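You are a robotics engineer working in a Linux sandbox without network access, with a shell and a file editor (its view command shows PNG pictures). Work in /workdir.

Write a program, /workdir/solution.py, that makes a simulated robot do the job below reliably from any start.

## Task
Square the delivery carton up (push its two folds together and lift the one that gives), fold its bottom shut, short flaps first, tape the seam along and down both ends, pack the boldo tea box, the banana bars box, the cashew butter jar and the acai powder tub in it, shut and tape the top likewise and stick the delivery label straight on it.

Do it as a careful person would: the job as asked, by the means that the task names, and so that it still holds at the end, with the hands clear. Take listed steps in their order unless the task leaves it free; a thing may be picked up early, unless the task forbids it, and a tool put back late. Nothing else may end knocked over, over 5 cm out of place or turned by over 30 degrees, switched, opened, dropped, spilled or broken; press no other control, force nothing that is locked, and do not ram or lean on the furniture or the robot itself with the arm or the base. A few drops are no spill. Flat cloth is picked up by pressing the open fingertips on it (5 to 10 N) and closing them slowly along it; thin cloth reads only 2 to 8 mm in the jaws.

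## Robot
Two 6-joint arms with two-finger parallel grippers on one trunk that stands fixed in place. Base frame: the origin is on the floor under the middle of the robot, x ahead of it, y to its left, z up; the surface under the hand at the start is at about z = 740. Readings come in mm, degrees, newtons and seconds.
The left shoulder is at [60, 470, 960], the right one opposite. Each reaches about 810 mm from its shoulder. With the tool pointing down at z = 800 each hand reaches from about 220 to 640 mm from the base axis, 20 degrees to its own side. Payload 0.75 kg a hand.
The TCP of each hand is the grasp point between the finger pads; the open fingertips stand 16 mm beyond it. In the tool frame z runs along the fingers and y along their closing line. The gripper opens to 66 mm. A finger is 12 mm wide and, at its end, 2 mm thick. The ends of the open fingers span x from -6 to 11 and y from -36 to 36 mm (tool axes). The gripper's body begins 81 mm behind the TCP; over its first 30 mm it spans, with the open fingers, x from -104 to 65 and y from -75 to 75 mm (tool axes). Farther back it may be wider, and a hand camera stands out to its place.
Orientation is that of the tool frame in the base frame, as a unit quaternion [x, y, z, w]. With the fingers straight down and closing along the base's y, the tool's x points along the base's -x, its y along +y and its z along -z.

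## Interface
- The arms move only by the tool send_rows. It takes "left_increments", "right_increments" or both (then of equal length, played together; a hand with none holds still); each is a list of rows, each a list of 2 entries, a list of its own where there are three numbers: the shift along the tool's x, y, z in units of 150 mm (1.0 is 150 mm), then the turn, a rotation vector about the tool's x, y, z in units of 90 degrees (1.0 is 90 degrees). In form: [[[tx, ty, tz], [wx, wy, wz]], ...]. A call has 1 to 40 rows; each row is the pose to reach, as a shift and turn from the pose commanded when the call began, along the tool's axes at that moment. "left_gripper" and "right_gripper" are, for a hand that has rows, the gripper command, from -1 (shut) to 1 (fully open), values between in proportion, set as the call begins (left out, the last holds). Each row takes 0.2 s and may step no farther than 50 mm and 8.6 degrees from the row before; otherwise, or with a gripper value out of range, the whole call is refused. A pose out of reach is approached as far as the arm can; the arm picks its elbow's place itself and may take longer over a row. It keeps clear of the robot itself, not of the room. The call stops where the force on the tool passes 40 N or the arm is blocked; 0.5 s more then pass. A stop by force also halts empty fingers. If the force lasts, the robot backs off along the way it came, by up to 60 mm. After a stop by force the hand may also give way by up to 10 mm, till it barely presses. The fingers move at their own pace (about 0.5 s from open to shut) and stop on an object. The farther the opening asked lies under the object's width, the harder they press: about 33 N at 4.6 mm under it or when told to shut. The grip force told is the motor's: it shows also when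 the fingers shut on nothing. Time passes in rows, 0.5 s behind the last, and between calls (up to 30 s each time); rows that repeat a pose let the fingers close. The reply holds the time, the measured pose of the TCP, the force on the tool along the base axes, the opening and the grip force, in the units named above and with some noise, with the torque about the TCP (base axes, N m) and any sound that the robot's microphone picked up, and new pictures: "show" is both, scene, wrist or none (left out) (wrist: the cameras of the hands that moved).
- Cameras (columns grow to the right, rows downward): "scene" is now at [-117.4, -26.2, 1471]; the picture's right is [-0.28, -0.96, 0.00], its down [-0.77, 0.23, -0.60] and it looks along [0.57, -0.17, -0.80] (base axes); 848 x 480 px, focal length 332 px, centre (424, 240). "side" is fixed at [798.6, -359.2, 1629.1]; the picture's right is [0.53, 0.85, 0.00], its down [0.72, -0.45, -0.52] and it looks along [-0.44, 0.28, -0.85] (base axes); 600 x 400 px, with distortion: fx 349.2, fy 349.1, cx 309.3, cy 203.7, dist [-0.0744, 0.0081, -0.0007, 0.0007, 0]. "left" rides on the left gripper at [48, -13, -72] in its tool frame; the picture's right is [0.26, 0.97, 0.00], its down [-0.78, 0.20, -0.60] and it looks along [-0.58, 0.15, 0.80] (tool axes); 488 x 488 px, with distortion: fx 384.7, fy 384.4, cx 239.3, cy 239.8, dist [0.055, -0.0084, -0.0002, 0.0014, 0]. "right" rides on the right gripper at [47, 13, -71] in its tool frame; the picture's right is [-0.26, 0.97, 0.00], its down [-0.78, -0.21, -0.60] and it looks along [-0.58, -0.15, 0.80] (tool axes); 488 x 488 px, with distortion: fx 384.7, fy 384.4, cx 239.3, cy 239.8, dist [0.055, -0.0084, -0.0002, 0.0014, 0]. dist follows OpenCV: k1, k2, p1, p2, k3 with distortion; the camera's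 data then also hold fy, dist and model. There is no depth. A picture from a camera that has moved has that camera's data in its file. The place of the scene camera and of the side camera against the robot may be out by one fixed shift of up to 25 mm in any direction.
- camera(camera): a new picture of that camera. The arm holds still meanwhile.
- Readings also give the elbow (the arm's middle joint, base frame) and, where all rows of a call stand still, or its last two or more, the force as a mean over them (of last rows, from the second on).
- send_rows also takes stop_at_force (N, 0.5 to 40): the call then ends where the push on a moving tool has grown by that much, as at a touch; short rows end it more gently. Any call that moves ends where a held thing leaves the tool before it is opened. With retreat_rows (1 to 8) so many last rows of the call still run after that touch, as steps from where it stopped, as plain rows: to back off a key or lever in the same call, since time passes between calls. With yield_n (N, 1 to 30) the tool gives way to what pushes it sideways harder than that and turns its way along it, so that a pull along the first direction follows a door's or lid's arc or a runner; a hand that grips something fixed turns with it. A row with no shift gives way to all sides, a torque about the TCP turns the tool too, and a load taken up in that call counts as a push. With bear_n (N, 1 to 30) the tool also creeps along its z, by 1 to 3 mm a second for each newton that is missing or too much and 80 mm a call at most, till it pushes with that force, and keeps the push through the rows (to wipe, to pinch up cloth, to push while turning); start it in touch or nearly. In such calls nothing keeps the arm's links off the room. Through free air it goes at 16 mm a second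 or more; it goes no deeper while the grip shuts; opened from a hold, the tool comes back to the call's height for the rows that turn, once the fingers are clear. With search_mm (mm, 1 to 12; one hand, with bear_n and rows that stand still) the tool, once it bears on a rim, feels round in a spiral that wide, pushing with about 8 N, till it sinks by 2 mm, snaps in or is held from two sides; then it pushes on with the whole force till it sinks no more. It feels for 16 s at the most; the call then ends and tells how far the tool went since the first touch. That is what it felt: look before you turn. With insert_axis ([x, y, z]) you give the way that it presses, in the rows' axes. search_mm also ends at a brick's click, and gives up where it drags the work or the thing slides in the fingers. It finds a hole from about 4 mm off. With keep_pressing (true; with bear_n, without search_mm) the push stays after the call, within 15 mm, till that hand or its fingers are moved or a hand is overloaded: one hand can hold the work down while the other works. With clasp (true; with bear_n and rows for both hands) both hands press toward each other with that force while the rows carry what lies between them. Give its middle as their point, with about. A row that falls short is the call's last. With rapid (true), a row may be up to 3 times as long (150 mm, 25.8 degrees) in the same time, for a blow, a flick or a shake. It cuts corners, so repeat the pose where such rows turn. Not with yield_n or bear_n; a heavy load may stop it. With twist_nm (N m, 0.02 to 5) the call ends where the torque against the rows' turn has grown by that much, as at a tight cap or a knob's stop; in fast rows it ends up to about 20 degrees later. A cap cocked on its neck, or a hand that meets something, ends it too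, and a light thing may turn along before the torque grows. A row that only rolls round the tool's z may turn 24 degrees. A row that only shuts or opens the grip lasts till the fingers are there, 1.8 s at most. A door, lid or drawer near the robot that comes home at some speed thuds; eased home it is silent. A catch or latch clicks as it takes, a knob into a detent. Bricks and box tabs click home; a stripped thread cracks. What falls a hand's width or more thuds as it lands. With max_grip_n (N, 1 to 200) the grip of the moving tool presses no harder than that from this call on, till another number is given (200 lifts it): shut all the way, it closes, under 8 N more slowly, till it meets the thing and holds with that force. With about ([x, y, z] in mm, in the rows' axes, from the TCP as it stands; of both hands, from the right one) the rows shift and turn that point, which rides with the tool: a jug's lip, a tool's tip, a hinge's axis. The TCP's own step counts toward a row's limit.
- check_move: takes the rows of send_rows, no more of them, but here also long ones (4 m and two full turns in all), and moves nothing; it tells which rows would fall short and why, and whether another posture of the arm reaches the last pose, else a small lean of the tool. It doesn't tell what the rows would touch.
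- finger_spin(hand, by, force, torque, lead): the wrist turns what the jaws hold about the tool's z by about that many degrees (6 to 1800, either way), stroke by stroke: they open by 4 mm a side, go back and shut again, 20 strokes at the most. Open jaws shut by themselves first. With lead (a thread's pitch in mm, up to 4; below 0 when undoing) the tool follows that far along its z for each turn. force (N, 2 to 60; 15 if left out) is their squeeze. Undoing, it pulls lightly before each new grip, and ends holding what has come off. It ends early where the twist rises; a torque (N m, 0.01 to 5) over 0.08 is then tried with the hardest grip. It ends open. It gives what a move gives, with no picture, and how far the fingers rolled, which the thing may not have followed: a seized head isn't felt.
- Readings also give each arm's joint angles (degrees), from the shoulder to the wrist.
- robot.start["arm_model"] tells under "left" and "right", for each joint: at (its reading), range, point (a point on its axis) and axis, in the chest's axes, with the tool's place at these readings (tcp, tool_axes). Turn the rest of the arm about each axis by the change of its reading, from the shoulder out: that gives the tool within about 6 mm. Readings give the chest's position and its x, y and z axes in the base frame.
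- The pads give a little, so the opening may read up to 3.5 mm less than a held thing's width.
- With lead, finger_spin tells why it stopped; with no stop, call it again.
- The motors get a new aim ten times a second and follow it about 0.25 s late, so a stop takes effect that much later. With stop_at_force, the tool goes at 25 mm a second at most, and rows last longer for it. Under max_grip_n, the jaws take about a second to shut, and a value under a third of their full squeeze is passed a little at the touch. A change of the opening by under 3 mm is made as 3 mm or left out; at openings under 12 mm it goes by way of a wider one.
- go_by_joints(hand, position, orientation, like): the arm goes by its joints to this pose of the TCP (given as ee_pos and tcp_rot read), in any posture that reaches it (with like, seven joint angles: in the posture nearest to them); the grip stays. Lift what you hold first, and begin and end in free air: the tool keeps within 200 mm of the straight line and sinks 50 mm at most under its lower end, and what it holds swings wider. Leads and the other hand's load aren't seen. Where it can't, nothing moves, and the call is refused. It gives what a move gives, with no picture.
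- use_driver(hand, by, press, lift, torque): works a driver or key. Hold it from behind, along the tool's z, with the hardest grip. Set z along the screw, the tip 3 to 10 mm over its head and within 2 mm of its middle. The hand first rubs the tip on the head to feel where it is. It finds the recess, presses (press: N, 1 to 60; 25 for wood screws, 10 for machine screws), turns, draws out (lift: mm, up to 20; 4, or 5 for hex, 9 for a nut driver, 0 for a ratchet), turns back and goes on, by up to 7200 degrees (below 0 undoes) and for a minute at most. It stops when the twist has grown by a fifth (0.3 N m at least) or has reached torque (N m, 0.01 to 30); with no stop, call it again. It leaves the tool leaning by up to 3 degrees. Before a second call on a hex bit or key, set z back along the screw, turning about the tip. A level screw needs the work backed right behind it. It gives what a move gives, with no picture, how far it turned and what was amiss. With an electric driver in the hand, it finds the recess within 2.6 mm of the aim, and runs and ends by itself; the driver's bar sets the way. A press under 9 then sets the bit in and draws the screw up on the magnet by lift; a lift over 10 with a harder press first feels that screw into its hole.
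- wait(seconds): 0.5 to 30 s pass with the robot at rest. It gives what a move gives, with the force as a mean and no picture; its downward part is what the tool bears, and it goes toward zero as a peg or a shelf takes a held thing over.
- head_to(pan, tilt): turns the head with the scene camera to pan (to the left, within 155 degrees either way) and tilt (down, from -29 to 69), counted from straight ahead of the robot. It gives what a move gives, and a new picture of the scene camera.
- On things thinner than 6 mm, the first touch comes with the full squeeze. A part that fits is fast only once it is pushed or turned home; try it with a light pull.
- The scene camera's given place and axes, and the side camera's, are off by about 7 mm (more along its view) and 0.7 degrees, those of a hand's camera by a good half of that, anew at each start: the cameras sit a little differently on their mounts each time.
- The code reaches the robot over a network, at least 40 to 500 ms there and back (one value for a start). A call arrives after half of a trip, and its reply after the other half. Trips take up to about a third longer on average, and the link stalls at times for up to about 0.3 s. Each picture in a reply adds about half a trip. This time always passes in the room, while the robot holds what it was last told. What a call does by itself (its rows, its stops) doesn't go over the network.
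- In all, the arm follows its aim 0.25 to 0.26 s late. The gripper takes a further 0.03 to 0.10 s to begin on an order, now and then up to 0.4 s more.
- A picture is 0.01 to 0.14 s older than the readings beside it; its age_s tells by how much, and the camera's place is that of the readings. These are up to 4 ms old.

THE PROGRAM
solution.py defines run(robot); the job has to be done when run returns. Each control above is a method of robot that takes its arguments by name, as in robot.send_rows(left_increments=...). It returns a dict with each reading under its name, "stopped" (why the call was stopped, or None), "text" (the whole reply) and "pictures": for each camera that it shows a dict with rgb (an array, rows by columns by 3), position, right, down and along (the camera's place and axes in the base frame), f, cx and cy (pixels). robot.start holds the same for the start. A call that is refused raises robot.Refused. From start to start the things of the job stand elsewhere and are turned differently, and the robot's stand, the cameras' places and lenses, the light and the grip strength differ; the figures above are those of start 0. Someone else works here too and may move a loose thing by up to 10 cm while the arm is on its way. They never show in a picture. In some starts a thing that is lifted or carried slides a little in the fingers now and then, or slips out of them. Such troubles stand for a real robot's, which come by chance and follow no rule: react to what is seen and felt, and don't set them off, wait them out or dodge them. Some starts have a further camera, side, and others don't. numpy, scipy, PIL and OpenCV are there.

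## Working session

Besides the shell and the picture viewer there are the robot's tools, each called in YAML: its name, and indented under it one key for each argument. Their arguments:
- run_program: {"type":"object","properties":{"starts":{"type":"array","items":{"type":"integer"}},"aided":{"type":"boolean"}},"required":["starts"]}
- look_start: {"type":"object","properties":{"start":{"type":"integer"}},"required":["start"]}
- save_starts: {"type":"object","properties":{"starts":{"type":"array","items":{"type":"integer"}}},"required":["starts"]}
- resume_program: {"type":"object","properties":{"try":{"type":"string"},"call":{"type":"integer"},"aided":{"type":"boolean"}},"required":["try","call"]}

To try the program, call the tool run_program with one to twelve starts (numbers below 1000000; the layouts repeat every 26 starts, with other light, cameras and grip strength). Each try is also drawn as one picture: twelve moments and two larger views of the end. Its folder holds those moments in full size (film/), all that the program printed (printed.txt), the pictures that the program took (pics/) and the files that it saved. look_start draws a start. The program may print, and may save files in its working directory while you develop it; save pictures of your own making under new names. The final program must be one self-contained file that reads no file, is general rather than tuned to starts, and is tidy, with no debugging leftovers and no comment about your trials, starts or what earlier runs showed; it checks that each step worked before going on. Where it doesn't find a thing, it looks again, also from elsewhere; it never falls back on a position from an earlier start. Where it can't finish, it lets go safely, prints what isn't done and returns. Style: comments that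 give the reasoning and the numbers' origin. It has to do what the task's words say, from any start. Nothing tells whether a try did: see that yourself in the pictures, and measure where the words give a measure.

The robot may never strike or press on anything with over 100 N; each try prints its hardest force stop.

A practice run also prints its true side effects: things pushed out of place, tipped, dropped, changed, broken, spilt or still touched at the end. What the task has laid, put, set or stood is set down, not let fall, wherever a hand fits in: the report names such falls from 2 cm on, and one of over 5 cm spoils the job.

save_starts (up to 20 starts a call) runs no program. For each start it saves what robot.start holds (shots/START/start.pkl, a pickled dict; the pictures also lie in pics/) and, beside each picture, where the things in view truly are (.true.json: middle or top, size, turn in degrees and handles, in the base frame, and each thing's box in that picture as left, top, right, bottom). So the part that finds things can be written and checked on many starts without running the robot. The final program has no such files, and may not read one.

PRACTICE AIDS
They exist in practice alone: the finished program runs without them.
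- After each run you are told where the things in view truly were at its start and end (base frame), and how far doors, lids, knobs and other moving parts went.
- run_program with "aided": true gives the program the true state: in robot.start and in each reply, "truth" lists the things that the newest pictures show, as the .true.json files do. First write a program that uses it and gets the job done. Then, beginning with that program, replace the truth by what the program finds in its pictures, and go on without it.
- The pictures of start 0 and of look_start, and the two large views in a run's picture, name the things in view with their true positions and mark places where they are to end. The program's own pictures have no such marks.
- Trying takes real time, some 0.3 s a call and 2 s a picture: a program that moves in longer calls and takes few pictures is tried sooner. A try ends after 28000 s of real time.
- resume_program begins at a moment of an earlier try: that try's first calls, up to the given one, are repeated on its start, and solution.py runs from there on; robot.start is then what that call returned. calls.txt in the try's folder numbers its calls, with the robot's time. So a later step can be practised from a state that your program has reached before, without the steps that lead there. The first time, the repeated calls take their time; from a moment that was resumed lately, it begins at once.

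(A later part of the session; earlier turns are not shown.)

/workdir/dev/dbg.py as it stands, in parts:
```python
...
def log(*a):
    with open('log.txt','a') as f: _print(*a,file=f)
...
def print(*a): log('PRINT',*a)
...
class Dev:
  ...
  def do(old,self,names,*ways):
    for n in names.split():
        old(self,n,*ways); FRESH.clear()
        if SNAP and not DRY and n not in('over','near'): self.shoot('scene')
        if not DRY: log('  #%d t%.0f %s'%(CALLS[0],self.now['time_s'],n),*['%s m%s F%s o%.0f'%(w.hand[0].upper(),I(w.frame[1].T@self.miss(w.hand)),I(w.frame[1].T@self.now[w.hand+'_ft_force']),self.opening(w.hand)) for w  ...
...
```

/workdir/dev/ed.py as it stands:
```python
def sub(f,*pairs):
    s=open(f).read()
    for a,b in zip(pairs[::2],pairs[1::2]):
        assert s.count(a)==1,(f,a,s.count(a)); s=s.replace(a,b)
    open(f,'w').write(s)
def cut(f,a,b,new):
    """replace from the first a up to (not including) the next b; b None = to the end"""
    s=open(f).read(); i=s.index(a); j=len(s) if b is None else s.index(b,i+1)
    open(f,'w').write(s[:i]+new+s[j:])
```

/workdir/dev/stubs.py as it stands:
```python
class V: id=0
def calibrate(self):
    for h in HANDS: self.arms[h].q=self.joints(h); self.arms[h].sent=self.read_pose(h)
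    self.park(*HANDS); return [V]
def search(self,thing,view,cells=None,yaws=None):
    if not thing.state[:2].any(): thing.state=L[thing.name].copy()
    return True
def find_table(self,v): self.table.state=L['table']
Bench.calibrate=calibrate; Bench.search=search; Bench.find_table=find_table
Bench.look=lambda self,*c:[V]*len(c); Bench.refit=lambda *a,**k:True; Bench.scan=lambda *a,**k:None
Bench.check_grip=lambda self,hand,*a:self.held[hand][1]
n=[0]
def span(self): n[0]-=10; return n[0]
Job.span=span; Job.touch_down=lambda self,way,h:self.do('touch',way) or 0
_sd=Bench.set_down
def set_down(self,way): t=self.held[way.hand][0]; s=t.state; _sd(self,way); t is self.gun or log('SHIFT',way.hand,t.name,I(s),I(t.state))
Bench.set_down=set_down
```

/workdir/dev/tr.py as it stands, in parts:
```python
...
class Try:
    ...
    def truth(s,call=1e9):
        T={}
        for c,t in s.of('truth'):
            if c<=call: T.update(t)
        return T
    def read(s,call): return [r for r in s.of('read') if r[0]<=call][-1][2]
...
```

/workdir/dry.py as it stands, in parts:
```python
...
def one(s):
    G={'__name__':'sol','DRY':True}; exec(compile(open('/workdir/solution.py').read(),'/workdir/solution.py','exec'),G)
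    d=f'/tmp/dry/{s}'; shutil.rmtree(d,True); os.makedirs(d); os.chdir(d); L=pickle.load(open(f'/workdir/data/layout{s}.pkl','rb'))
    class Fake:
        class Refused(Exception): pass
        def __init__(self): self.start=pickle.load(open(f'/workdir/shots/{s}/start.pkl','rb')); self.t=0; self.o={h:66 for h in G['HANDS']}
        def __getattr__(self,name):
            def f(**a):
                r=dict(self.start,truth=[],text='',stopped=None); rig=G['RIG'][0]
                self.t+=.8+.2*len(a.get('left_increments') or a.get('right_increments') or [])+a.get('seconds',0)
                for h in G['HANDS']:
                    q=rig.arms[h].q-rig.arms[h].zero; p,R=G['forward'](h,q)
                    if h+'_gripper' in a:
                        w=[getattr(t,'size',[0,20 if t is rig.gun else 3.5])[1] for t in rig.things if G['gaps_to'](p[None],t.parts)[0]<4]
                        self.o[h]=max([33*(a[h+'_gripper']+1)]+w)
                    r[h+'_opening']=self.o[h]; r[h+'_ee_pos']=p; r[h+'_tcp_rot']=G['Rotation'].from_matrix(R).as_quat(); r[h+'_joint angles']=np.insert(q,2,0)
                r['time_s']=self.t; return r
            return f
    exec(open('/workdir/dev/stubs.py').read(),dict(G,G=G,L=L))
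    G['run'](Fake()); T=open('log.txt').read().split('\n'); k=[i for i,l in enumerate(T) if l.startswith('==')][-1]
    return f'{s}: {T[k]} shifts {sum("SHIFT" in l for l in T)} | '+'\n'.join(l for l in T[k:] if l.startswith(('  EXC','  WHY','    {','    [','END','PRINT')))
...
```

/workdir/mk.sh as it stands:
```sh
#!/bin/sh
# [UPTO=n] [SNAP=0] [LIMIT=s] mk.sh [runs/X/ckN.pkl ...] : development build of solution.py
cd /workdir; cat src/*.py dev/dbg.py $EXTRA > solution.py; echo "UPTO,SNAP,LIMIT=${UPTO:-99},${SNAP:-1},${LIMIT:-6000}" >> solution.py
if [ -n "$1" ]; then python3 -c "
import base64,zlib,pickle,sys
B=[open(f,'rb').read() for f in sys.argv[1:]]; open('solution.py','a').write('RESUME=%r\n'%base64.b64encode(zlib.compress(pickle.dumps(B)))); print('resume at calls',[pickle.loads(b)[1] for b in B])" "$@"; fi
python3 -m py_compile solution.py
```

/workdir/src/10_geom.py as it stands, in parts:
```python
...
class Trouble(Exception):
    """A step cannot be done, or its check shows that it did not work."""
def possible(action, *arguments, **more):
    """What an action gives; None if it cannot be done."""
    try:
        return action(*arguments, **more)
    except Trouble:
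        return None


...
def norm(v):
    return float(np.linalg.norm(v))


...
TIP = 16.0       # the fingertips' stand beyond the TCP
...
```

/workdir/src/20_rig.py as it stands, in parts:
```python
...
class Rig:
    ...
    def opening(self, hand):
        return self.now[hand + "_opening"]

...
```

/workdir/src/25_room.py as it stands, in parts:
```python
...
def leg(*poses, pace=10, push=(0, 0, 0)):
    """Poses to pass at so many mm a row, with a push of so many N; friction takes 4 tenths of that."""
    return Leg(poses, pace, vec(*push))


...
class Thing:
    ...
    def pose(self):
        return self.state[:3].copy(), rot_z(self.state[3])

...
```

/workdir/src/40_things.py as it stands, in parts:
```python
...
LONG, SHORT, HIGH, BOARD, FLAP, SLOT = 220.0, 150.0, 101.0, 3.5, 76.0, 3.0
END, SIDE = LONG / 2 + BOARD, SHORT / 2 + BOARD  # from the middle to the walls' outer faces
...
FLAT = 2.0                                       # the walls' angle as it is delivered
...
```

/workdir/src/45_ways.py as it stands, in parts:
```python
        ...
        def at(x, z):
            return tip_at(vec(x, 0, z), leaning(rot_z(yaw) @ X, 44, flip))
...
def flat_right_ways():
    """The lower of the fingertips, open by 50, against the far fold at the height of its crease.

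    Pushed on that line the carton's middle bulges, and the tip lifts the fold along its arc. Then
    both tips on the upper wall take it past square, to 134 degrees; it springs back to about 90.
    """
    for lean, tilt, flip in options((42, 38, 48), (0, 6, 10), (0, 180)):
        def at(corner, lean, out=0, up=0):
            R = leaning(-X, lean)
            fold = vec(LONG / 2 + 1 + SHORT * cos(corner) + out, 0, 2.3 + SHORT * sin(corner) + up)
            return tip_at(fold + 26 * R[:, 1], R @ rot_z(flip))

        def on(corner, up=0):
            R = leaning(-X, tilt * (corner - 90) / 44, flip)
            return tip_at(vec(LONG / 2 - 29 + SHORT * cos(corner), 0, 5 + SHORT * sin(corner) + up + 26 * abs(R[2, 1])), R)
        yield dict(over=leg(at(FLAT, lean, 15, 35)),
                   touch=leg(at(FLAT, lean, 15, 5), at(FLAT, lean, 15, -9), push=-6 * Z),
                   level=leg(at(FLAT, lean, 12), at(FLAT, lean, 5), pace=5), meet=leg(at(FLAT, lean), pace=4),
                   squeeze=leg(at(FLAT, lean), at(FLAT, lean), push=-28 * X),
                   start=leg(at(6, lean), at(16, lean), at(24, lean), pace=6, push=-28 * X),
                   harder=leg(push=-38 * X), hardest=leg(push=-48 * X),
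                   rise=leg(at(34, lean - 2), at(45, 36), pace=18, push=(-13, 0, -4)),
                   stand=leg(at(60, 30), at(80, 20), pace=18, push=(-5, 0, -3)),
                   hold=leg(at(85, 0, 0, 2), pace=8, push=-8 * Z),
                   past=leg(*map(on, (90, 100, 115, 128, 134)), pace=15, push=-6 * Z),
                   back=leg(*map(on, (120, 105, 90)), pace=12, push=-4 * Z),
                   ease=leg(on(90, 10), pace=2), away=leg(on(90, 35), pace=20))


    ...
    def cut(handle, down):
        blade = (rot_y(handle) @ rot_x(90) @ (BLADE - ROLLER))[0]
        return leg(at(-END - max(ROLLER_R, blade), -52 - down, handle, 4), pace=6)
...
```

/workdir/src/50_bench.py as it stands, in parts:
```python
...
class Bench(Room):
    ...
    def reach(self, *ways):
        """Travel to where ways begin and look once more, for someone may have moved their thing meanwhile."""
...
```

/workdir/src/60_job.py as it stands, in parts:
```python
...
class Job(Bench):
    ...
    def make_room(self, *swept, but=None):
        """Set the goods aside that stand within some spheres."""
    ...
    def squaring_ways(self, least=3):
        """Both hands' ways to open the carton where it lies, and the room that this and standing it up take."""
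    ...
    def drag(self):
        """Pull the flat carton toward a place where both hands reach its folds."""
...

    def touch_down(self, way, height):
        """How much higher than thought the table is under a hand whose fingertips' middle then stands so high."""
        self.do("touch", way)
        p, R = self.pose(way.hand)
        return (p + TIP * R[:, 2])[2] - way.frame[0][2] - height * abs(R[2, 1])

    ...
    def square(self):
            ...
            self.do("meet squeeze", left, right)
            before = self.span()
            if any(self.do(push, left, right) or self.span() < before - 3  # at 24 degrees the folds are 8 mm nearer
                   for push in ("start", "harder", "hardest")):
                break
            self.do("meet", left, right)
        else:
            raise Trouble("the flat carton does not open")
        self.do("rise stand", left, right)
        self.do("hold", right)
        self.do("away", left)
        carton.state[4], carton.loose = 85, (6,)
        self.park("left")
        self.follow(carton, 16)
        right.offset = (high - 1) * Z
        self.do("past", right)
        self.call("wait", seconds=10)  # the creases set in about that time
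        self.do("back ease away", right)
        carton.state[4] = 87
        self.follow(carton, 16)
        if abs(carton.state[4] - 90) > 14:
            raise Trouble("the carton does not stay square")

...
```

```bash
cd /workdir; for s in 14 0 2; do grep -E '#[0-9]+ t[0-9]+ (touch|level|meet|squeeze|start|harder|hardest|rise|stand|hold) ' runs/075_start$s/log.txt | head -11 | cut -c1-150; echo; done;  grep -E '#[0-9]+ t[0-9]+ (touch|level|meet|squeeze|start|harder|hardest|rise|stand|hold) ' runs/075_start5/log.txt | head -11 | cut -c1-150
```

```text
  #107 t232 touch L m[1,-1,1] F[-12,-11,18] o0 C[494,-122,742] y-87 t0 W2 
  #109 t234 touch R m[1,-1,1] F[0,-15,13] o49 C[494,-122,742] y-87 t0 W2 
  #111 t236 level R m[0,0,1] F[3,12,-7] o50 C[494,-122,742] y-87 t0 W2 
  #115 t240 meet L m[-3,4,0] F[-8,-5,9] o0 R m[0,-1,-3] F[1,4,0] o50 C[494,-122,742] y-87 t0 W2 
  #117 t243 squeeze L m[17,-17,3] F[-14,-4,8] o0 R m[-22,-9,-2] F[9,1,1] o52 C[483,-142,752] y-86 t6 W2 
  #121 t250 start L m[36,-33,9] F[3,6,-6] o0 R m[-40,-9,10] F[4,9,-6] o50 C[475,-150,779] y-82 t20 W2 
  #123 t252 rise L m[25,-18,8] F[3,3,-5] o0 R m[-21,-5,6] F[1,1,-7] o50 C[477,-136,791] y-82 t27 W2 
  #125 t255 stand L m[7,3,6] F[0,4,-2] o0 R m[22,12,12] F[13,-10,7] o52 C[486,-110,809] y-81 t38 W2 
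  #127 t257 hold R m[10,16,48] F[18,-20,27] o66 C[486,-98,822] y-80 t47 W2 

  #116 t232 touch L m[1,-1,0] F[-11,-7,14] o0 C[424,-163,742] y-90 t0 W2 
  #118 t233 touch R m[2,-2,1] F[-1,-12,14] o49 C[424,-163,742] y-90 t0 W2 
  #120 t235 level R m[1,-1,1] F[3,9,-7] o50 C[424,-163,742] y-90 t0 W2 
  #123 t237 meet L m[-1,0,-2] F[-7,-7,5] o0 R m[0,0,-1] F[1,2,0] o50 C[424,-162,742] y-90 t0 W2 
  #125 t239 squeeze L m[0,1,-2] F[-18,-3,3] o0 R m[-3,-2,0] F[16,3,-1] o52 C[423,-160,742] y-89 t0 W2 
  #127 t242 start L m[0,1,-2] F[-17,-3,4] o0 R m[-4,-2,4] F[15,7,0] o51 C[423,-160,742] y-89 t0 W25 
  #129 t244 rise L m[0,1,-2] F[-12,-4,4] o0 R m[-1,-2,0] F[6,0,-4] o51 C[423,-161,742] y-89 t0 W44 
  #131 t246 stand L m[0,0,-2] F[-9,-5,5] o0 R m[0,-1,1] F[5,-9,5] o50 C[423,-162,742] y-89 t0 W80 
  #133 t247 hold R m[2,1,2] F[6,-10,9] o50 C[423,-162,743] y-89 t0 W84 
  #185 t326 hold R m[0,-2,-3] F[-6,-12,2] o65 C[479,-69,866] y152 t90 W87 B:93,94,-1,-1 

  #95 t209 touch L m[0,-2,2] F[-15,-12,18] o0 C[456,-147,742] y-88 t0 W2 
  #97 t211 touch R m[4,3,3] F[0,-14,18] o49 C[456,-147,742] y-88 t0 W2 
  #99 t213 level R m[3,2,1] F[3,10,-7] o50 C[456,-147,742] y-88 t0 W2 
  #103 t217 meet L m[-3,3,0] F[-11,-7,7] o0 R m[0,3,2] F[3,9,-6] o50 C[456,-147,742] y-87 t0 W2 
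  #105 t218 squeeze L m[1,-1,1] F[-19,-2,5] o0 R m[-5,0,3] F[15,0,-5] o52 C[454,-144,742] y-88 t0 W2 
  #107 t222 start L m[1,-1,1] F[-19,-4,5] o0 R m[-6,-2,7] F[14,7,-1] o51 C[453,-144,742] y-88 t0 W25 
  #109 t223 rise L m[1,-1,1] F[-13,-5,5] o0 R m[-2,-1,1] F[6,1,-2] o50 C[453,-145,742] y-88 t0 W44 
  #111 t226 stand L m[1,-2,1] F[-6,-2,4] o0 R m[-2,0,1] F[5,-9,3] o50 C[452,-146,742] y-88 t0 W80 
  #113 t228 hold R m[5,2,2] F[6,-9,10] o50 C[452,-146,742] y-88 t0 W82 

  #132 t249 touch L m[-2,-2,0] F[-10,-6,14] o0 C[450,-160,742] y-82 t0 W2 
  #134 t251 touch R m[2,0,1] F[-2,-13,15] o49 C[450,-160,742] y-82 t0 W2 
  #136 t252 level R m[0,3,1] F[5,11,-7] o50 C[450,-160,742] y-82 t0 W2 
  #139 t255 meet L m[-4,2,-2] F[-9,-7,8] o0 R m[1,-1,0] F[4,10,-7] o50 C[450,-160,742] y-82 t0 W2 
  #141 t256 squeeze L m[-1,-2,-2] F[-22,-4,4] o0 R m[-5,-5,2] F[18,10,-7] o52 C[450,-156,742] y-83 t0 W2 
  #143 t259 start L m[-1,-3,-2] F[-21,-4,4] o0 R m[-5,-4,5] F[15,10,-1] o51 C[450,-157,742] y-83 t0 W25 
  #145 t260 rise L m[0,-4,-1] F[-6,2,3] o0 R m[-3,-2,2] F[8,10,0] o51 C[450,-157,742] y-83 t0 W45 
  #147 t262 stand L m[0,-3,-1] F[-2,0,1] o0 R m[-3,-1,3] F[2,-3,-4] o51 C[451,-158,742] y-82 t0 W81 
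  #149 t264 hold R m[3,1,3] F[6,-10,10] o50 C[451,-158,742] y-82 t0 W83 
```

```bash
cd /workdir/dev && cat > t1.py <<'EOF'
from tr import *
import re
for name in sys.argv[1:]:
    T=Try(name); L=open(T.d+'/log.txt').read()
    print(name, re.findall(r'see carton \[.*',L)[3])
    for c,n in re.findall(r'#(\d+) t\d+ (touch|level|meet|squeeze|start|harder|hardest|rise|feel\w*|lift\w*) ',L)[:12]:
        r=T.read(int(c)); (a,A),(b,B)=r['left']['pose'],r['right']['pose']
        l=a+TIP*A[:,2]; rr=b+TIP*B[:,2]-26*np.sign(B[2,1])*B[:,1]; w=T.truth(int(c)).get('delivery carton left wall',{}).get('now')
        print('  ',c,n.ljust(8),l,rr,'span %.1f'%norm(l-rr),'W',w)
EOF
python3 t1.py 075_start14 075_start0 075_start2 075_start5 074_start0 074_start2 074_start3
```

```text
075_start14 see carton [52, 6, 8] 0.40 [490,-120,740,-87,2] d[0,0,0,0,0]
   107 touch    [483.    3.6 740.4] [ 505.  -395.5  781.9] span 401.9 W 2.0
   109 touch    [483.4   3.5 740.2] [ 504.4 -397.   739.2] span 401.0 W 2.0
   111 level    [483.5   3.2 740.3] [ 505.1 -385.3  747.8] span 389.2 W 2.0
   115 meet     [488.4  -4.7 741. ] [ 503.6 -381.2  743.3] span 376.8 W 2.0
   117 squeeze  [468.1 -26.9 743.6] [ 494.  -358.5  744.8] span 332.5 W 2.0
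   121 start    [452.7 -46.8 749.7] [ 493.6 -327.4  812.5] span 290.5 W 2.0
   123 rise     [467.4 -34.5 749.5] [ 496.5 -316.2  853.6] span 301.8 W 2.0
075_start0 see carton [52, 6, 8] 0.41 [380,-186,739,-92,2] d[1,0,0,0,0]
   116 touch    [417.2 -34.8 738. ] [ 424.7 -434.1  781.8] span 401.8 W 2.0
   118 touch    [417.5 -35.1 737.9] [ 423.4 -436.5  738.6] span 401.5 W 2.0
   120 level    [417.5 -35.1 737.9] [ 424.6 -425.3  747.4] span 390.4 W 2.0
   123 meet     [418.6 -46.3 737.9] [ 425.1 -420.   745.5] span 373.9 W 2.0
   125 squeeze  [418.8 -46.7 738.2] [ 422.7 -416.6  746.3] span 370.0 W 2.0
   127 start    [418.8 -46.7 738.2] [ 422.4 -402.3  805.3] span 362.0 W 25.3
   129 rise     [418.7 -46.8 738.2] [ 422.2 -374.5  846.4] span 345.2 W 44.8
075_start2 see carton [52, 6, 8] 0.37 [508,-49,735,-74,2] d[1,0,-1,0,0]
   95 touch    [441.3 -20.4 736.5] [ 465.8 -420.8  777.8] span 403.2 W 2.0
   97 touch    [441.7 -20.6 736.4] [ 468.6 -423.7  736.9] span 404.0 W 2.0
   99 level    [441.6 -20.6 736.4] [ 467.6 -413.2  745.6] span 393.5 W 2.0
   103 meet     [446.4 -29.6 736.6] [ 468.6 -405.1  746.6] span 376.2 W 2.0
   105 squeeze  [443.1 -33.6 737.1] [ 464.6 -400.4  746.9] span 367.6 W 2.1
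   107 start    [442.8 -33.8 737.1] [ 461.8 -385.7  806.5] span 359.2 W 25.9
   109 rise     [442.6 -34.3 737.3] [ 461.7 -359.7  846. ] span 343.7 W 44.5
075_start5 see carton [52, 6, 8] 0.38 [414,-201,737,-70,2] d[0,0,-1,0,0]
   132 touch    [429.3 -32.4 736.3] [ 480.2 -432.1  780. ] span 405.2 W 2.0
   134 touch    [429.6 -32.7 736.2] [ 480.3 -433.9  736.8] span 404.4 W 2.0
   136 level    [429.6 -32.8 736.2] [ 481.7 -421.9  745.5] span 392.7 W 2.0
   139 meet     [434.8 -42.5 736.3] [ 478.  -417.9  744.4] span 378.0 W 2.0
   141 squeeze  [431.1 -46.3 736. ] [ 473.1 -412.4  745.9] span 368.7 W 2.1
   143 start    [430.2 -46.7 736.2] [ 472.1 -399.   805.3] span 361.4 W 25.8
   145 rise     [429.5 -47.3 736.9] [ 470.9 -370.5  846.9] span 343.9 W 45.5
074_start0 see carton [52, 6, 8] 0.42 [380,-186,738,-92,2] d[1,0,0,0,0]
074_start2 see carton [52, 6, 8] 0.37 [508,-50,735,-74,2] d[1,0,-1,0,0]
   103 touch    [442.6 -35.4 736.9] [ 429.2 -437.1  776.6] span 403.9 W 2.0
   105 touch    [443.1 -35.8 736.7] [ 428.9 -440.6  736.6] span 405.0 W 2.0
   107 level    [442.9 -35.8 736.8] [ 429.4 -430.3  743. ] span 394.8 W 2.0
   111 meet     [448.8 -45.3 737.1] [ 430.7 -423.4  742.5] span 378.6 W 2.0
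   113 squeeze  [443.5 -50.3 737.4] [ 425.8 -417.4  744.3] span 367.6 W 2.0
   115 start    [443.5 -50.3 737.4] [ 427.7 -412.3  800. ] span 367.7 W 2.0
   117 meet     [445.3 -49.4 736.9] [ 431.4 -422.6  742.1] span 373.4 W 2.0
   119 level    [445.3 -49.4 736.9] [ 429.9 -428.7  740.8] span 379.6 W 2.0
   123 meet     [445.3 -49.4 736.9] [ 429.6 -422.4  742.4] span 373.4 W 2.0
   125 squeeze  [419.1 -70.4 739.3] [ 424.1 -402.1  744.4] span 331.8 W 2.0
   129 start    [402.8 -83.7 742. ] [ 423.  -375.8  806.3] span 299.8 W 2.0
   131 rise     [424.1 -68.3 740.6] [ 430.  -363.8  847.4] span 314.3 W 2.0
074_start3 see carton [52, 6, 8] 0.37 [359,-200,742,-81,2] d[0,0,0,0,0]
```

```bash
cd /workdir/dev && python3 - <<'EOF'
from ed import *
sub('../src/45_ways.py','''level=leg(at(FLAT, lean, 12), at(FLAT, lean, 5), pace=5), meet=leg(at(FLAT, lean), pace=4),''',
'''level=leg(at(FLAT, lean, 16), at(FLAT, lean, 6), pace=5), meet=leg(at(FLAT, lean), pace=4, push=-4 * X),''')
cut('../src/60_job.py','    def touch_down','        self.do("rise stand"','''    def fingertip(self, hand):
        """Where the end of a hand's lower finger is."""
        p, R = self.pose(hand)
        return p + TIP * R[:, 2] - (self.opening(hand) / 2 + 1) * np.sign(R[2, 1]) * R[:, 1]

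    def span(self):
        return norm(self.fingertip("left") - self.fingertip("right"))

    def meet_fold(self, right, height):
        """Bring the right fingertip to the fold; the soft joints miss alike each time, so a second go makes up for it."""
        for _ in range(4):
            self.do("level meet", right)
            low = height - self.fingertip("right")[2]
            if abs(low) < 1.3:
                return
            right.offset = right.offset + 0.8 * low * Z

    def break_open(self, left, right):
        """Push the folds together and begin to lift the right one; tells whether it gave."""
        self.do("squeeze", left, right)
        before = self.span()
        for push in ("start", "harder", "hardest"):
            if self.span() < LONG + SHORT - 12:
                break
            self.do(push, left, right)
            if 3 < before - self.span() < 18:  # at 24 degrees the folds are 8 mm nearer
                return True
        return False

    def square(self):
        """Open the flat carton; then take its walls past square so that they stay."""
        carton = self.carton
        for _ in range(5):
            if not possible(self.squaring_ways):
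                self.drag()
        left, right, swept = self.squaring_ways()
        self.make_room(swept)
        self.reach(left, right)
        self.do("touch", left, right)
        table = self.fingertip("right")[2]
        right.offset = (table - self.top + 1) * Z
        self.do("meet", left)
        self.meet_fold(right, table + 9)  # the crease's height; 4 mm lower the finger slides under
        if not self.break_open(left, right):
            self.do("meet over", left, right)
            raise Trouble("the flat carton does not open")
''')
sub('../src/60_job.py','right.offset = (high - 1) * Z','right.offset = (table - self.top - 1.5) * Z')
sub('stubs.py','''n=[0]
def span(self): n[0]-=10; return n[0]
Job.span=span; Job.touch_down=lambda self,way,h:self.do('touch',way) or 0
''','''Job.break_open=lambda self,l,r:self.do('squeeze start',l,r) or True
''')
EOF
cd .. && ./mk.sh && ./dry.py 0 14
```

```text
0: == 12 stick the label on #319 t743 real 17 shifts 5 | END #338 t788 real 18
14: == 12 stick the label on #337 t763 real 17 shifts 6 | END #356 t809 real 18
```

run_program:
  starts: [14,2,3,8,11,20]
  aided: true

```text
start 14: the program ran to its end; ended at 516 s after 298 calls; force stops 3, the hardest at 40 N; side effects: ord gun is still touched; picture: runs/078_start14/film.png
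truly, at the start (base frame, mm): delivery carton middle [494.0, -122.0, 742.0], turned -87.0 degrees; boldo tea box middle [350.0, 119.0, 770.0], turned -76.0 degrees; delivery carton inside top [449.0, -124.0, 818.0], turned -87.0 degrees; banana bars box middle [516.0, 120.0, 761.0], turned -158.0 degrees; cashew butter jar middle [456.0, 366.0, 773.0], turned -75.0 degrees; acai powder tub middle [441.0, 256.0, 777.0], turned 126.0 degrees; delivery label middle [661.0, 174.0, 815.0], turned -67.0 degrees; delivery carton left bottom flap middle [407.0, -91.0, 748.0], turned to 0.0 degrees (shut 90.0, open 0.0); delivery carton front bottom flap middle [405.0, -126.0, 742.0], turned to 0.0 degrees (shut 90.0, open 0.0); delivery carton left wall middle [492.0, -87.0, 748.0], turned to 2.0 degrees (shut 90.0, open 0.0); delivery carton back bottom flap middle [412.0, -276.0, 751.0], turned to 0.0 degrees (shut 90.0, open 0.0); delivery carton left top flap middle [577.0, -83.0, 748.0], turned to 0.0 degrees (shut 90.0, open 0.0); delivery carton back wall middle [501.0, -272.0, 751.0], turned to 178.0 degrees (shut 90.0, open 0.0); delivery carton front top flap middle [582.0, -117.0, 742.0], turned to 0.0 degrees (shut 90.0, open 0.0); delivery carton back top flap middle [590.0, -267.0, 751.0], turned to 0.0 degrees (shut 90.0, open 0.0); delivery carton right top flap middle [588.0, -302.0, 744.0], turned to -0.0 degrees (shut 90.0, open 0.0)
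truly, at the end (base frame, mm): delivery carton middle [512.0, -63.0, 866.0], turned 153.0 degrees; boldo tea box middle [553.0, 426.0, 770.0], turned -31.0 degrees; delivery carton inside top [477.0, -131.0, 911.0], turned 153.0 degrees; banana bars box middle [396.0, 427.0, 761.0], turned -162.0 degrees; cashew butter jar middle [456.0, 366.0, 773.0], turned -75.0 degrees; acai powder tub middle [441.0, 256.0, 777.0], turned 126.0 degrees; delivery label middle [661.0, 174.0, 815.0], turned -67.0 degrees; green tape gun middle [820.0, -432.0, 1131.0], turned 40.0 degrees; delivery carton right bottom flap middle [408.0, -98.0, 914.0], turned to 88.7 degrees (shut 90.0, open 0.0); delivery carton front bottom flap middle [498.0, -90.0, 940.0], turned to 52.8 degrees (shut 90.0, open 0.0); delivery carton back bottom flap middle [451.0, -170.0, 940.0], turned to 52.9 degrees (shut 90.0, open 0.0); delivery carton right wall middle [375.0, -79.0, 866.0], turned to 87.6 degrees (shut 90.0, open 0.0); delivery carton back wall middle [437.0, -197.0, 866.0], turned to 92.4 degrees (shut 90.0, open 0.0); delivery carton left bottom flap middle [541.0, -162.0, 914.0], turned to 88.7 degrees (shut 90.0, open 0.0); delivery carton right top flap middle [375.0, -79.0, 782.0], turned to -0.0 degrees (shut 90.0, open 0.0); delivery carton left wall middle [574.0, -181.0, 866.0], turned to 87.6 degrees (shut 90.0, open 0.0)
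truly, parts that move: delivery carton left bottom flap turns from 90 (shut) to 0 (open) degrees: 0 at the start, 0 to 106.8 on the way, 88.7 at the end; delivery carton front bottom flap turns from 90 (shut) to 0 (open) degrees: 0 at the start, 0 to 90.3 on the way, 52.8 at the end; delivery carton left wall turns from 90 (shut) to 0 (open) degrees: 2 at the start, 2 to 135 on the way, 87.6 at the end; delivery carton back bottom flap turns from 90 (shut) to 0 (open) degrees: 0 at the start, -2.6 to 90.3 on the way, 52.9 at the end; delivery carton left top flap turns from 90 (shut) to 0 (open) degrees: 0 at the start, 0 to 0 on the way, 0 at the end; delivery carton back wall turns from 90 (shut) to 0 (open) degrees: 178 at the start, 45 to 178 on the way, 92.4 at the end; delivery carton front top flap turns from 90 (shut) to 0 (open) degrees: 0 at the start, -3.1 to 3.1 on the way, -0.4 at the end; delivery carton back top flap turns from 90 (shut) to 0 (open) degrees: 0 at the start, -0.4 to 4 on the way, 1.4 at the end

start 2: the program ran to its end; ended at 445 s after 267 calls; force stops 8, the hardest at 40 N; side effects: ord gun is still touched; picture: runs/078_start2/film.png
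truly, at the start (base frame, mm): delivery carton middle [515.0, -51.0, 742.0], turned -74.0 degrees; boldo tea box middle [318.0, 165.0, 770.0], turned -28.0 degrees; delivery carton inside top [473.0, -63.0, 818.0], turned -74.0 degrees; banana bars box middle [440.0, 120.0, 761.0], turned 83.0 degrees; cashew butter jar middle [306.0, 310.0, 773.0], turned 152.0 degrees; acai powder tub middle [414.0, 368.0, 777.0], turned 67.0 degrees; delivery label middle [561.0, 186.0, 815.0], turned -52.0 degrees; delivery carton left bottom flap middle [424.0, -41.0, 748.0], turned to 0.0 degrees (shut 90.0, open 0.0); delivery carton front bottom flap middle [430.0, -76.0, 742.0], turned to 0.0 degrees (shut 90.0, open 0.0); delivery carton back bottom flap middle [472.0, -220.0, 751.0], turned to 0.0 degrees (shut 90.0, open 0.0); delivery carton left wall middle [506.0, -17.0, 748.0], turned to 2.0 degrees (shut 90.0, open 0.0); delivery carton back wall middle [557.0, -195.0, 751.0], turned to 178.0 degrees (shut 90.0, open 0.0); delivery carton left top flap middle [587.0, 6.0, 748.0], turned to 0.0 degrees (shut 90.0, open 0.0); delivery carton front top flap middle [601.0, -26.0, 742.0], turned to 0.0 degrees (shut 90.0, open 0.0); delivery carton back top flap middle [642.0, -170.0, 751.0], turned to 0.0 degrees (shut 90.0, open 0.0); label feeder middle [582.0, 203.0, 777.0], turned -52.0 degrees
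truly, at the end (base frame, mm): delivery carton middle [469.0, -59.0, 866.0], turned 152.0 degrees; boldo tea box middle [318.0, 165.0, 770.0], turned -28.0 degrees; delivery carton inside top [434.0, -127.0, 911.0], turned 152.0 degrees; banana bars box middle [421.0, 472.0, 761.0], turned 155.0 degrees; cashew butter jar middle [306.0, 310.0, 773.0], turned 152.0 degrees; acai powder tub middle [414.0, 368.0, 777.0], turned 67.0 degrees; delivery label middle [561.0, 186.0, 815.0], turned -52.0 degrees; green tape gun middle [654.0, -416.0, 783.0], turned 27.0 degrees; delivery carton right bottom flap middle [367.0, -93.0, 914.0], turned to 88.1 degrees (shut 90.0, open 0.0); delivery carton front bottom flap middle [455.0, -86.0, 940.0], turned to 52.3 degrees (shut 90.0, open 0.0); delivery carton back bottom flap middle [409.0, -167.0, 940.0], turned to 52.6 degrees (shut 90.0, open 0.0); delivery carton right wall middle [333.0, -74.0, 866.0], turned to 88.6 degrees (shut 90.0, open 0.0); delivery carton left bottom flap middle [498.0, -160.0, 915.0], turned to 88.1 degrees (shut 90.0, open 0.0); delivery carton back wall middle [395.0, -193.0, 866.0], turned to 91.4 degrees (shut 90.0, open 0.0); delivery carton right top flap middle [333.0, -74.0, 782.0], turned to 0.0 degrees (shut 90.0, open 0.0); delivery carton left wall middle [531.0, -178.0, 866.0], turned to 88.6 degrees (shut 90.0, open 0.0)
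truly, parts that move: delivery carton left bottom flap turns from 90 (shut) to 0 (open) degrees: 0 at the start, 0 to 106.7 on the way, 88.1 at the end; delivery carton front bottom flap turns from 90 (shut) to 0 (open) degrees: 0 at the start, -0.6 to 90.4 on the way, 52.3 at the end; delivery carton back bottom flap turns from 90 (shut) to 0 (open) degrees: 0 at the start, -2.8 to 90.3 on the way, 52.6 at the end; delivery carton left wall turns from 90 (shut) to 0 (open) degrees: 2 at the start, 2 to 135 on the way, 88.6 at the end; delivery carton back wall turns from 90 (shut) to 0 (open) degrees: 178 at the start, 45 to 178 on the way, 91.4 at the end; delivery carton left top flap turns from 90 (shut) to 0 (open) degrees: 0 at the start, 0 to 0 on the way, 0 at the end; delivery carton front top flap turns from 90 (shut) to 0 (open) degrees: 0 at the start, -2.1 to 2.8 on the way, 0.2 at the end; delivery carton back top flap turns from 90 (shut) to 0 (open) degrees: 0 at the start, -1.8 to 1.4 on the way, 1.1 at the end

start 3: the program ran to its end; ended at 601 s after 353 calls; force stops 0; side effects: none; picture: runs/078_start3/film.png
truly, at the start (base frame, mm): delivery carton middle [359.0, -195.0, 742.0], turned -80.0 degrees; boldo tea box middle [349.0, 46.0, 770.0], turned -91.0 degrees; delivery carton inside top [315.0, -202.0, 818.0], turned -80.0 degrees; banana bars box middle [524.0, -2.0, 761.0], turned -13.0 degrees; cashew butter jar middle [309.0, 182.0, 773.0], turned 19.0 degrees; acai powder tub middle [392.0, 177.0, 777.0], turned -7.0 degrees; delivery label middle [555.0, 121.0, 815.0], turned -70.0 degrees; delivery carton back wall middle [384.0, -342.0, 751.0], turned to 178.0 degrees (shut 90.0, open 0.0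); delivery carton back top flap middle [472.0, -327.0, 751.0], turned to 0.0 degrees (shut 90.0, open 0.0); delivery carton left wall middle [353.0, -160.0, 748.0], turned to 2.0 degrees (shut 90.0, open 0.0); label feeder middle [580.0, 130.0, 777.0], turned -70.0 degrees; delivery carton back bottom flap middle [297.0, -358.0, 751.0], turned to 0.0 degrees (shut 90.0, open 0.0); delivery carton front top flap middle [446.0, -180.0, 742.0], turned to 0.0 degrees (shut 90.0, open 0.0); delivery carton left top flap middle [436.0, -146.0, 748.0], turned to 0.0 degrees (shut 90.0, open 0.0); delivery carton front bottom flap middle [271.0, -210.0, 742.0], turned to 0.0 degrees (shut 90.0, open 0.0); delivery carton left bottom flap middle [269.0, -175.0, 748.0], turned to 0.0 degrees (shut 90.0, open 0.0)
truly, at the end (base frame, mm): boldo tea box middle [420.0, 351.0, 770.0], turned 8.0 degrees; delivery carton inside top [425.0, -120.0, 911.0], turned 154.0 degrees; banana bars box middle [301.0, 314.0, 761.0], turned -57.0 degrees; cashew butter jar middle [309.0, 182.0, 773.0], turned 19.0 degrees; acai powder tub middle [392.0, 177.0, 777.0], turned -7.0 degrees; delivery label middle [555.0, 121.0, 815.0], turned -70.0 degrees; delivery carton back bottom flap middle [400.0, -159.0, 940.0], turned to 52.9 degrees (shut 90.0, open 0.0)
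truly, parts that move: delivery carton back wall turns from 90 (shut) to 0 (open) degrees: 178 at the start, 45 to 178 on the way, 92.3 at the end; delivery carton back top flap turns from 90 (shut) to 0 (open) degrees: 0 at the start, -0.5 to 3.7 on the way, 1.4 at the end; delivery carton left wall turns from 90 (shut) to 0 (open) degrees: 2 at the start, 2 to 135 on the way, 87.7 at the end; delivery carton back bottom flap turns from 90 (shut) to 0 (open) degrees: 0 at the start, -2.8 to 90.3 on the way, 52.9 at the end; delivery carton front top flap turns from 90 (shut) to 0 (open) degrees: 0 at the start, -1.6 to 2.5 on the way, 1 at the end; delivery carton left top flap turns from 90 (shut) to 0 (open) degrees: 0 at the start, 0 to 0 on the way, 0 at the end; delivery carton front bottom flap turns from 90 (shut) to 0 (open) degrees: 0 at the start, 0 to 90.4 on the way, 52.7 at the end; delivery carton left bottom flap turns from 90 (shut) to 0 (open) degrees: 0 at the start, 0 to 109.2 on the way, 88.7 at the end

start 8: the program ran to its end; ended at 507 s after 255 calls; force stops 0; side effects: none; picture: runs/078_start8/film.png
truly, at the start (base frame, mm): delivery carton middle [481.0, -144.0, 742.0], turned -74.0 degrees; boldo tea box middle [329.0, 47.0, 770.0], turned -66.0 degrees; delivery carton inside top [438.0, -156.0, 818.0], turned -74.0 degrees; banana bars box middle [461.0, 230.0, 761.0], turned -167.0 degrees; cashew butter jar middle [445.0, 87.0, 773.0], turned 72.0 degrees; acai powder tub middle [329.0, 262.0, 777.0], turned 134.0 degrees; delivery label middle [643.0, 153.0, 815.0], turned -75.0 degrees; delivery carton left bottom flap middle [390.0, -134.0, 748.0], turned to 0.0 degrees (shut 90.0, open 0.0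); delivery carton front bottom flap middle [396.0, -168.0, 742.0], turned to 0.0 degrees (shut 90.0, open 0.0); delivery carton left wall middle [472.0, -110.0, 748.0], turned to 2.0 degrees (shut 90.0, open 0.0); delivery carton back bottom flap middle [437.0, -313.0, 751.0], turned to 0.0 degrees (shut 90.0, open 0.0); delivery carton right bottom flap middle [450.0, -345.0, 744.0], turned to -0.0 degrees (shut 90.0, open 0.0); delivery carton left top flap middle [553.0, -87.0, 748.0], turned to 0.0 degrees (shut 90.0, open 0.0); delivery carton back wall middle [522.0, -288.0, 751.0], turned to 178.0 degrees (shut 90.0, open 0.0); delivery carton front top flap middle [567.0, -120.0, 742.0], turned to 0.0 degrees (shut 90.0, open 0.0); delivery carton back top flap middle [608.0, -264.0, 751.0], turned to 0.0 degrees (shut 90.0, open 0.0)
truly, at the end (base frame, mm): delivery carton middle [479.0, -86.0, 866.0], turned 162.0 degrees; boldo tea box middle [357.0, 369.0, 770.0], turned -44.0 degrees; delivery carton inside top [456.0, -159.0, 911.0], turned 162.0 degrees; banana bars box middle [461.0, 230.0, 761.0], turned -167.0 degrees; cashew butter jar middle [472.0, 394.0, 773.0], turned 167.0 degrees; acai powder tub middle [329.0, 262.0, 777.0], turned 134.0 degrees; delivery label middle [643.0, 153.0, 815.0], turned -75.0 degrees; delivery carton back bottom flap middle [418.0, -228.0, 955.0], turned to -1.2 degrees (shut 90.0, open 0.0); delivery carton right bottom flap middle [346.0, -124.0, 951.0], turned to 6.1 degrees (shut 90.0, open 0.0); delivery carton back wall middle [418.0, -227.0, 866.0], turned to 96.0 degrees (shut 90.0, open 0.0); delivery carton right wall middle [342.0, -123.0, 866.0], turned to 84.0 degrees (shut 90.0, open 0.0); delivery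 carton left bottom flap middle [534.0, -182.0, 944.0], turned to 35.8 degrees (shut 90.0, open 0.0)
truly, parts that move: delivery carton left bottom flap turns from 90 (shut) to 0 (open) degrees: 0 at the start, 0 to 75.1 on the way, 35.8 at the end; delivery carton front bottom flap turns from 90 (shut) to 0 (open) degrees: 0 at the start, -11.3 to 0 on the way, -1.3 at the end; delivery carton left wall turns from 90 (shut) to 0 (open) degrees: 2 at the start, 2 to 135 on the way, 84 at the end; delivery carton back bottom flap turns from 90 (shut) to 0 (open) degrees: 0 at the start, -3.5 to 0 on the way, -1.2 at the end; delivery carton right bottom flap turns from 90 (shut) to 0 (open) degrees: -0 at the start, -0 to 21.5 on the way, 6.1 at the end; delivery carton left top flap turns from 90 (shut) to 0 (open) degrees: 0 at the start, 0 to 0 on the way, 0 at the end; delivery carton back wall turns from 90 (shut) to 0 (open) degrees: 178 at the start, 45 to 178 on the way, 96 at the end; delivery carton front top flap turns from 90 (shut) to 0 (open) degrees: 0 at the start, -2.7 to 0.1 on the way, -2.7 at the end

start 11: the program ran to its end; ended at 606 s after 343 calls; force stops 0; side effects: none; picture: runs/078_start11/film.png
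truly, at the start (base frame, mm): delivery carton middle [496.0, -88.0, 742.0], turned -84.0 degrees; boldo tea box middle [343.0, 76.0, 770.0], turned -102.0 degrees; delivery carton inside top [451.0, -92.0, 818.0], turned -84.0 degrees; banana bars box middle [532.0, 126.0, 761.0], turned 76.0 degrees; cashew butter jar middle [335.0, 319.0, 773.0], turned 2.0 degrees; acai powder tub middle [355.0, 201.0, 777.0], turned -172.0 degrees; delivery label middle [619.0, 234.0, 815.0], turned -79.0 degrees; delivery carton front bottom flap middle [407.0, -96.0, 742.0], turned to 0.0 degrees (shut 90.0, open 0.0); delivery carton left bottom flap middle [408.0, -61.0, 748.0], turned to 0.0 degrees (shut 90.0, open 0.0); delivery carton back bottom flap middle [422.0, -246.0, 751.0], turned to 0.0 degrees (shut 90.0, open 0.0); delivery carton left wall middle [492.0, -53.0, 748.0], turned to 2.0 degrees (shut 90.0, open 0.0); delivery carton back wall middle [511.0, -237.0, 751.0], turned to 178.0 degrees (shut 90.0, open 0.0); delivery carton left top flap middle [577.0, -44.0, 748.0], turned to 0.0 degrees (shut 90.0, open 0.0); delivery carton front top flap middle [584.0, -79.0, 742.0], turned to 0.0 degrees (shut 90.0, open 0.0); delivery carton back top flap middle [599.0, -228.0, 751.0], turned to 0.0 degrees (shut 90.0, open 0.0); delivery carton right top flap middle [599.0, -263.0, 744.0], turned to -0.0 degrees (shut 90.0, open 0.0)
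truly, at the end (base frame, mm): delivery carton middle [464.0, -46.0, 866.0], turned 150.0 degrees; boldo tea box middle [350.0, 412.0, 770.0], turned 143.0 degrees; delivery carton inside top [426.0, -112.0, 911.0], turned 150.0 degrees; banana bars box middle [450.0, 474.0, 761.0], turned -154.0 degrees; cashew butter jar middle [335.0, 319.0, 773.0], turned 2.0 degrees; acai powder tub middle [355.0, 201.0, 777.0], turned -172.0 degrees; delivery label middle [619.0, 234.0, 815.0], turned -79.0 degrees; delivery carton back bottom flap middle [401.0, -152.0, 940.0], turned to 52.5 degrees (shut 90.0, open 0.0); delivery carton left bottom flap middle [489.0, -149.0, 915.0], turned to 87.5 degrees (shut 90.0, open 0.0); delivery carton back wall middle [386.0, -178.0, 866.0], turned to 90.6 degrees (shut 90.0, open 0.0)
truly, parts that move: delivery carton front bottom flap turns from 90 (shut) to 0 (open) degrees: 0 at the start, 0 to 90.3 on the way, 52.1 at the end; delivery carton left bottom flap turns from 90 (shut) to 0 (open) degrees: 0 at the start, 0 to 107.7 on the way, 87.5 at the end; delivery carton back bottom flap turns from 90 (shut) to 0 (open) degrees: 0 at the start, -2.4 to 90.3 on the way, 52.5 at the end; delivery carton left wall turns from 90 (shut) to 0 (open) degrees: 2 at the start, 2 to 135 on the way, 89.4 at the end; delivery carton back wall turns from 90 (shut) to 0 (open) degrees: 178 at the start, 45 to 178 on the way, 90.6 at the end; delivery carton left top flap turns from 90 (shut) to 0 (open) degrees: 0 at the start, 0 to 0 on the way, 0 at the end; delivery carton front top flap turns from 90 (shut) to 0 (open) degrees: 0 at the start, -2.3 to 2.8 on the way, 1.2 at the end; delivery carton back top flap turns from 90 (shut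) to 0 (open) degrees: 0 at the start, -0.4 to 3.6 on the way, 1.1 at the end

start 20: the program ran to its end; ended at 482 s after 316 calls; force stops 0; side effects: none; picture: runs/078_start20/film.png
truly, at the start (base frame, mm): delivery carton middle [437.0, -76.0, 742.0], turned -76.0 degrees; boldo tea box middle [369.0, 186.0, 770.0], turned 95.0 degrees; delivery carton inside top [393.0, -87.0, 818.0], turned -76.0 degrees; banana bars box middle [485.0, 143.0, 761.0], turned -133.0 degrees; cashew butter jar middle [440.0, 245.0, 773.0], turned 102.0 degrees; acai powder tub middle [467.0, 339.0, 777.0], turned 178.0 degrees; delivery label middle [637.0, 264.0, 815.0], turned -98.0 degrees; delivery carton left bottom flap middle [346.0, -62.0, 748.0], turned to 0.0 degrees (shut 90.0, open 0.0); delivery carton front bottom flap middle [350.0, -97.0, 742.0], turned to 0.0 degrees (shut 90.0, open 0.0); delivery carton left wall middle [428.0, -42.0, 748.0], turned to 2.0 degrees (shut 90.0, open 0.0); delivery carton back bottom flap middle [385.0, -243.0, 751.0], turned to 0.0 degrees (shut 90.0, open 0.0); delivery carton back wall middle [472.0, -222.0, 751.0], turned to 178.0 degrees (shut 90.0, open 0.0); delivery carton left top flap middle [511.0, -22.0, 748.0], turned to 0.0 degrees (shut 90.0, open 0.0); delivery carton front top flap middle [523.0, -56.0, 742.0], turned to 0.0 degrees (shut 90.0, open 0.0); delivery carton back top flap middle [558.0, -201.0, 751.0], turned to 0.0 degrees (shut 90.0, open 0.0); delivery carton right top flap middle [563.0, -236.0, 744.0], turned to -0.0 degrees (shut 90.0, open 0.0)
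truly, at the end (base frame, mm): boldo tea box middle [415.0, 470.0, 770.0], turned -25.0 degrees; delivery carton inside top [478.0, -122.0, 911.0], turned 150.0 degrees; banana bars box middle [485.0, 143.0, 761.0], turned -133.0 degrees; cashew butter jar middle [440.0, 245.0, 773.0], turned 102.0 degrees; acai powder tub middle [467.0, 339.0, 777.0], turned 178.0 degrees; delivery label middle [637.0, 264.0, 815.0], turned -98.0 degrees; delivery carton back bottom flap middle [450.0, -159.0, 940.0], turned to 52.8 degrees (shut 90.0, open 0.0); delivery carton back wall middle [435.0, -186.0, 866.0], turned to 92.3 degrees (shut 90.0, open 0.0)
truly, parts that move: delivery carton left bottom flap turns from 90 (shut) to 0 (open) degrees: 0 at the start, 0 to 110.7 on the way, 88.7 at the end; delivery carton front bottom flap turns from 90 (shut) to 0 (open) degrees: 0 at the start, 0 to 90.4 on the way, 52.7 at the end; delivery carton left wall turns from 90 (shut) to 0 (open) degrees: 2 at the start, 2 to 135 on the way, 87.7 at the end; delivery carton back bottom flap turns from 90 (shut) to 0 (open) degrees: 0 at the start, -2.8 to 90.3 on the way, 52.8 at the end; delivery carton back wall turns from 90 (shut) to 0 (open) degrees: 178 at the start, 45 to 178 on the way, 92.3 at the end; delivery carton left top flap turns from 90 (shut) to 0 (open) degrees: 0 at the start, 0 to 0 on the way, -0 at the end; delivery carton front top flap turns from 90 (shut) to 0 (open) degrees: 0 at the start, -0.8 to 4.1 on the way, 1.1 at the end; delivery carton back top flap turns from 90 (shut) to 0 (open) degrees: 0 at the start, -0.8 to 2 on the way, 0.5 at the end
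```

```bash
cd /workdir && cat > sm <<'EOF'
#!/bin/sh
# sm RUN : stage / trouble summary of each start of a run
for d in /workdir/runs/$1_*; do echo "--- $(basename $d): $(grep '^==' $d/log.txt | awk '{printf "%s ", $2}') $(grep '^END' $d/log.txt)"
awk '/^==/{s=$2} /^  #/{c=$1} /EXC|PRINT|WATCHDOG/{print s, c, $0}' $d/log.txt | sed "s/<run_path>.//; s/ < go:.*//; s/EXC Trouble: //; s/:[0-9]* </ </g" | cut -c1-${W:-190} | head -${N:-4}; done
EOF
chmod +x sm; ./sm 078
```

```text
--- 078_start11: 0 1 2 3 4 4 4  END #339 t600 real 1317
4 #244   the tape gun has slipped in the fingers < check_grip < check_grip < tape:1994
4 #283   the tape gun has slipped in the fingers < check_grip < check_grip < tape:1994
4 #321   the tape gun has slipped in the fingers < check_grip < check_grip < tape:1994
4 #337 PRINT Gave up, as the tape gun has slipped in the fingers. Not done: tape the bottom; turn the carton over; pack the boldo tea box; pack the banana bars box; pack the cashew butter ja
--- 078_start14: 0 1 2 3 4 4  END #294 t511 real 1134
4 #249   the tape gun has slipped in the fingers < check_grip < check_grip < tape:1994
4 #288   a move was stopped: stopped in row 4 (right hand): the force on the tool passed its limit at 40 N (the readings are from after the stop); the commanded pose is now the measured one 
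4 #288   a move was stopped: stopped in row 4 (right hand): the force on the tool passed its limit at 40 N (the readings are from after the stop); the commanded pose is now the measured one 
4 #288   a move was stopped: stopped in row 6 (right hand): the force on the tool passed its limit at 40 N (the readings are from after the stop); the commanded pose is now the measured one 
--- 078_start2: 0 1 2 3 4 4  END #263 t441 real 922
4 #223   a move was stopped: stopped in row 4 (right hand): the force on the tool passed its limit at 40 N (the readings are from after the stop); the commanded pose is now the measured one 
4 #254   a move was stopped: stopped in row 5 (right hand): the force on the tool passed its limit at 40 N (the readings are from after the stop); the commanded pose is now the measured one 
4 #254   a move was stopped: stopped in row 4 (right hand): the force on the tool passed its limit at 40 N (the readings are from after the stop); the commanded pose is now the measured one 
4 #254   a move was stopped: stopped in row 4 (right hand): the force on the tool passed its limit at 40 N (the readings are from after the stop); the commanded pose is now the measured one 
--- 078_start20: 0 1 2 3 4 4 4  END #312 t479 real 1052
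4 #218   the tape gun has slipped in the fingers < check_grip < check_grip < tape:1994
4 #257   the tape gun has slipped in the fingers < check_grip < check_grip < tape:1994
4 #295   the tape gun has slipped in the fingers < check_grip < check_grip < tape:1994
4 #310 PRINT Gave up, as the tape gun has slipped in the fingers. Not done: tape the bottom; turn the carton over; pack the boldo tea box; pack the banana bars box; pack the cashew butter ja
--- 078_start3: 0 1 1 2 3 4 4 4  END #349 t595 real 1295
1 #76   the banana bars box has been moved < reach < take < shift < aside < <genexpr> < make_room < drag < square:1858
4 #256   the tape gun has slipped in the fingers < check_grip < check_grip < tape:1994
4 #295   the tape gun has slipped in the fingers < check_grip < check_grip < tape:1994
4 #333   the tape gun has slipped in the fingers < check_grip < check_grip < tape:1994
--- 078_start8: 0 1 2 3  END #251 t499 real 1018
3 #205   the fingers missed the flap < pinch < shut:1957
3 #205   not to be found: carton < find < recover < recover:2242
3 #205   not to be found: carton < find < recover < recover:2242
3 #205   not to be found: carton < find < recover < recover:2242
```

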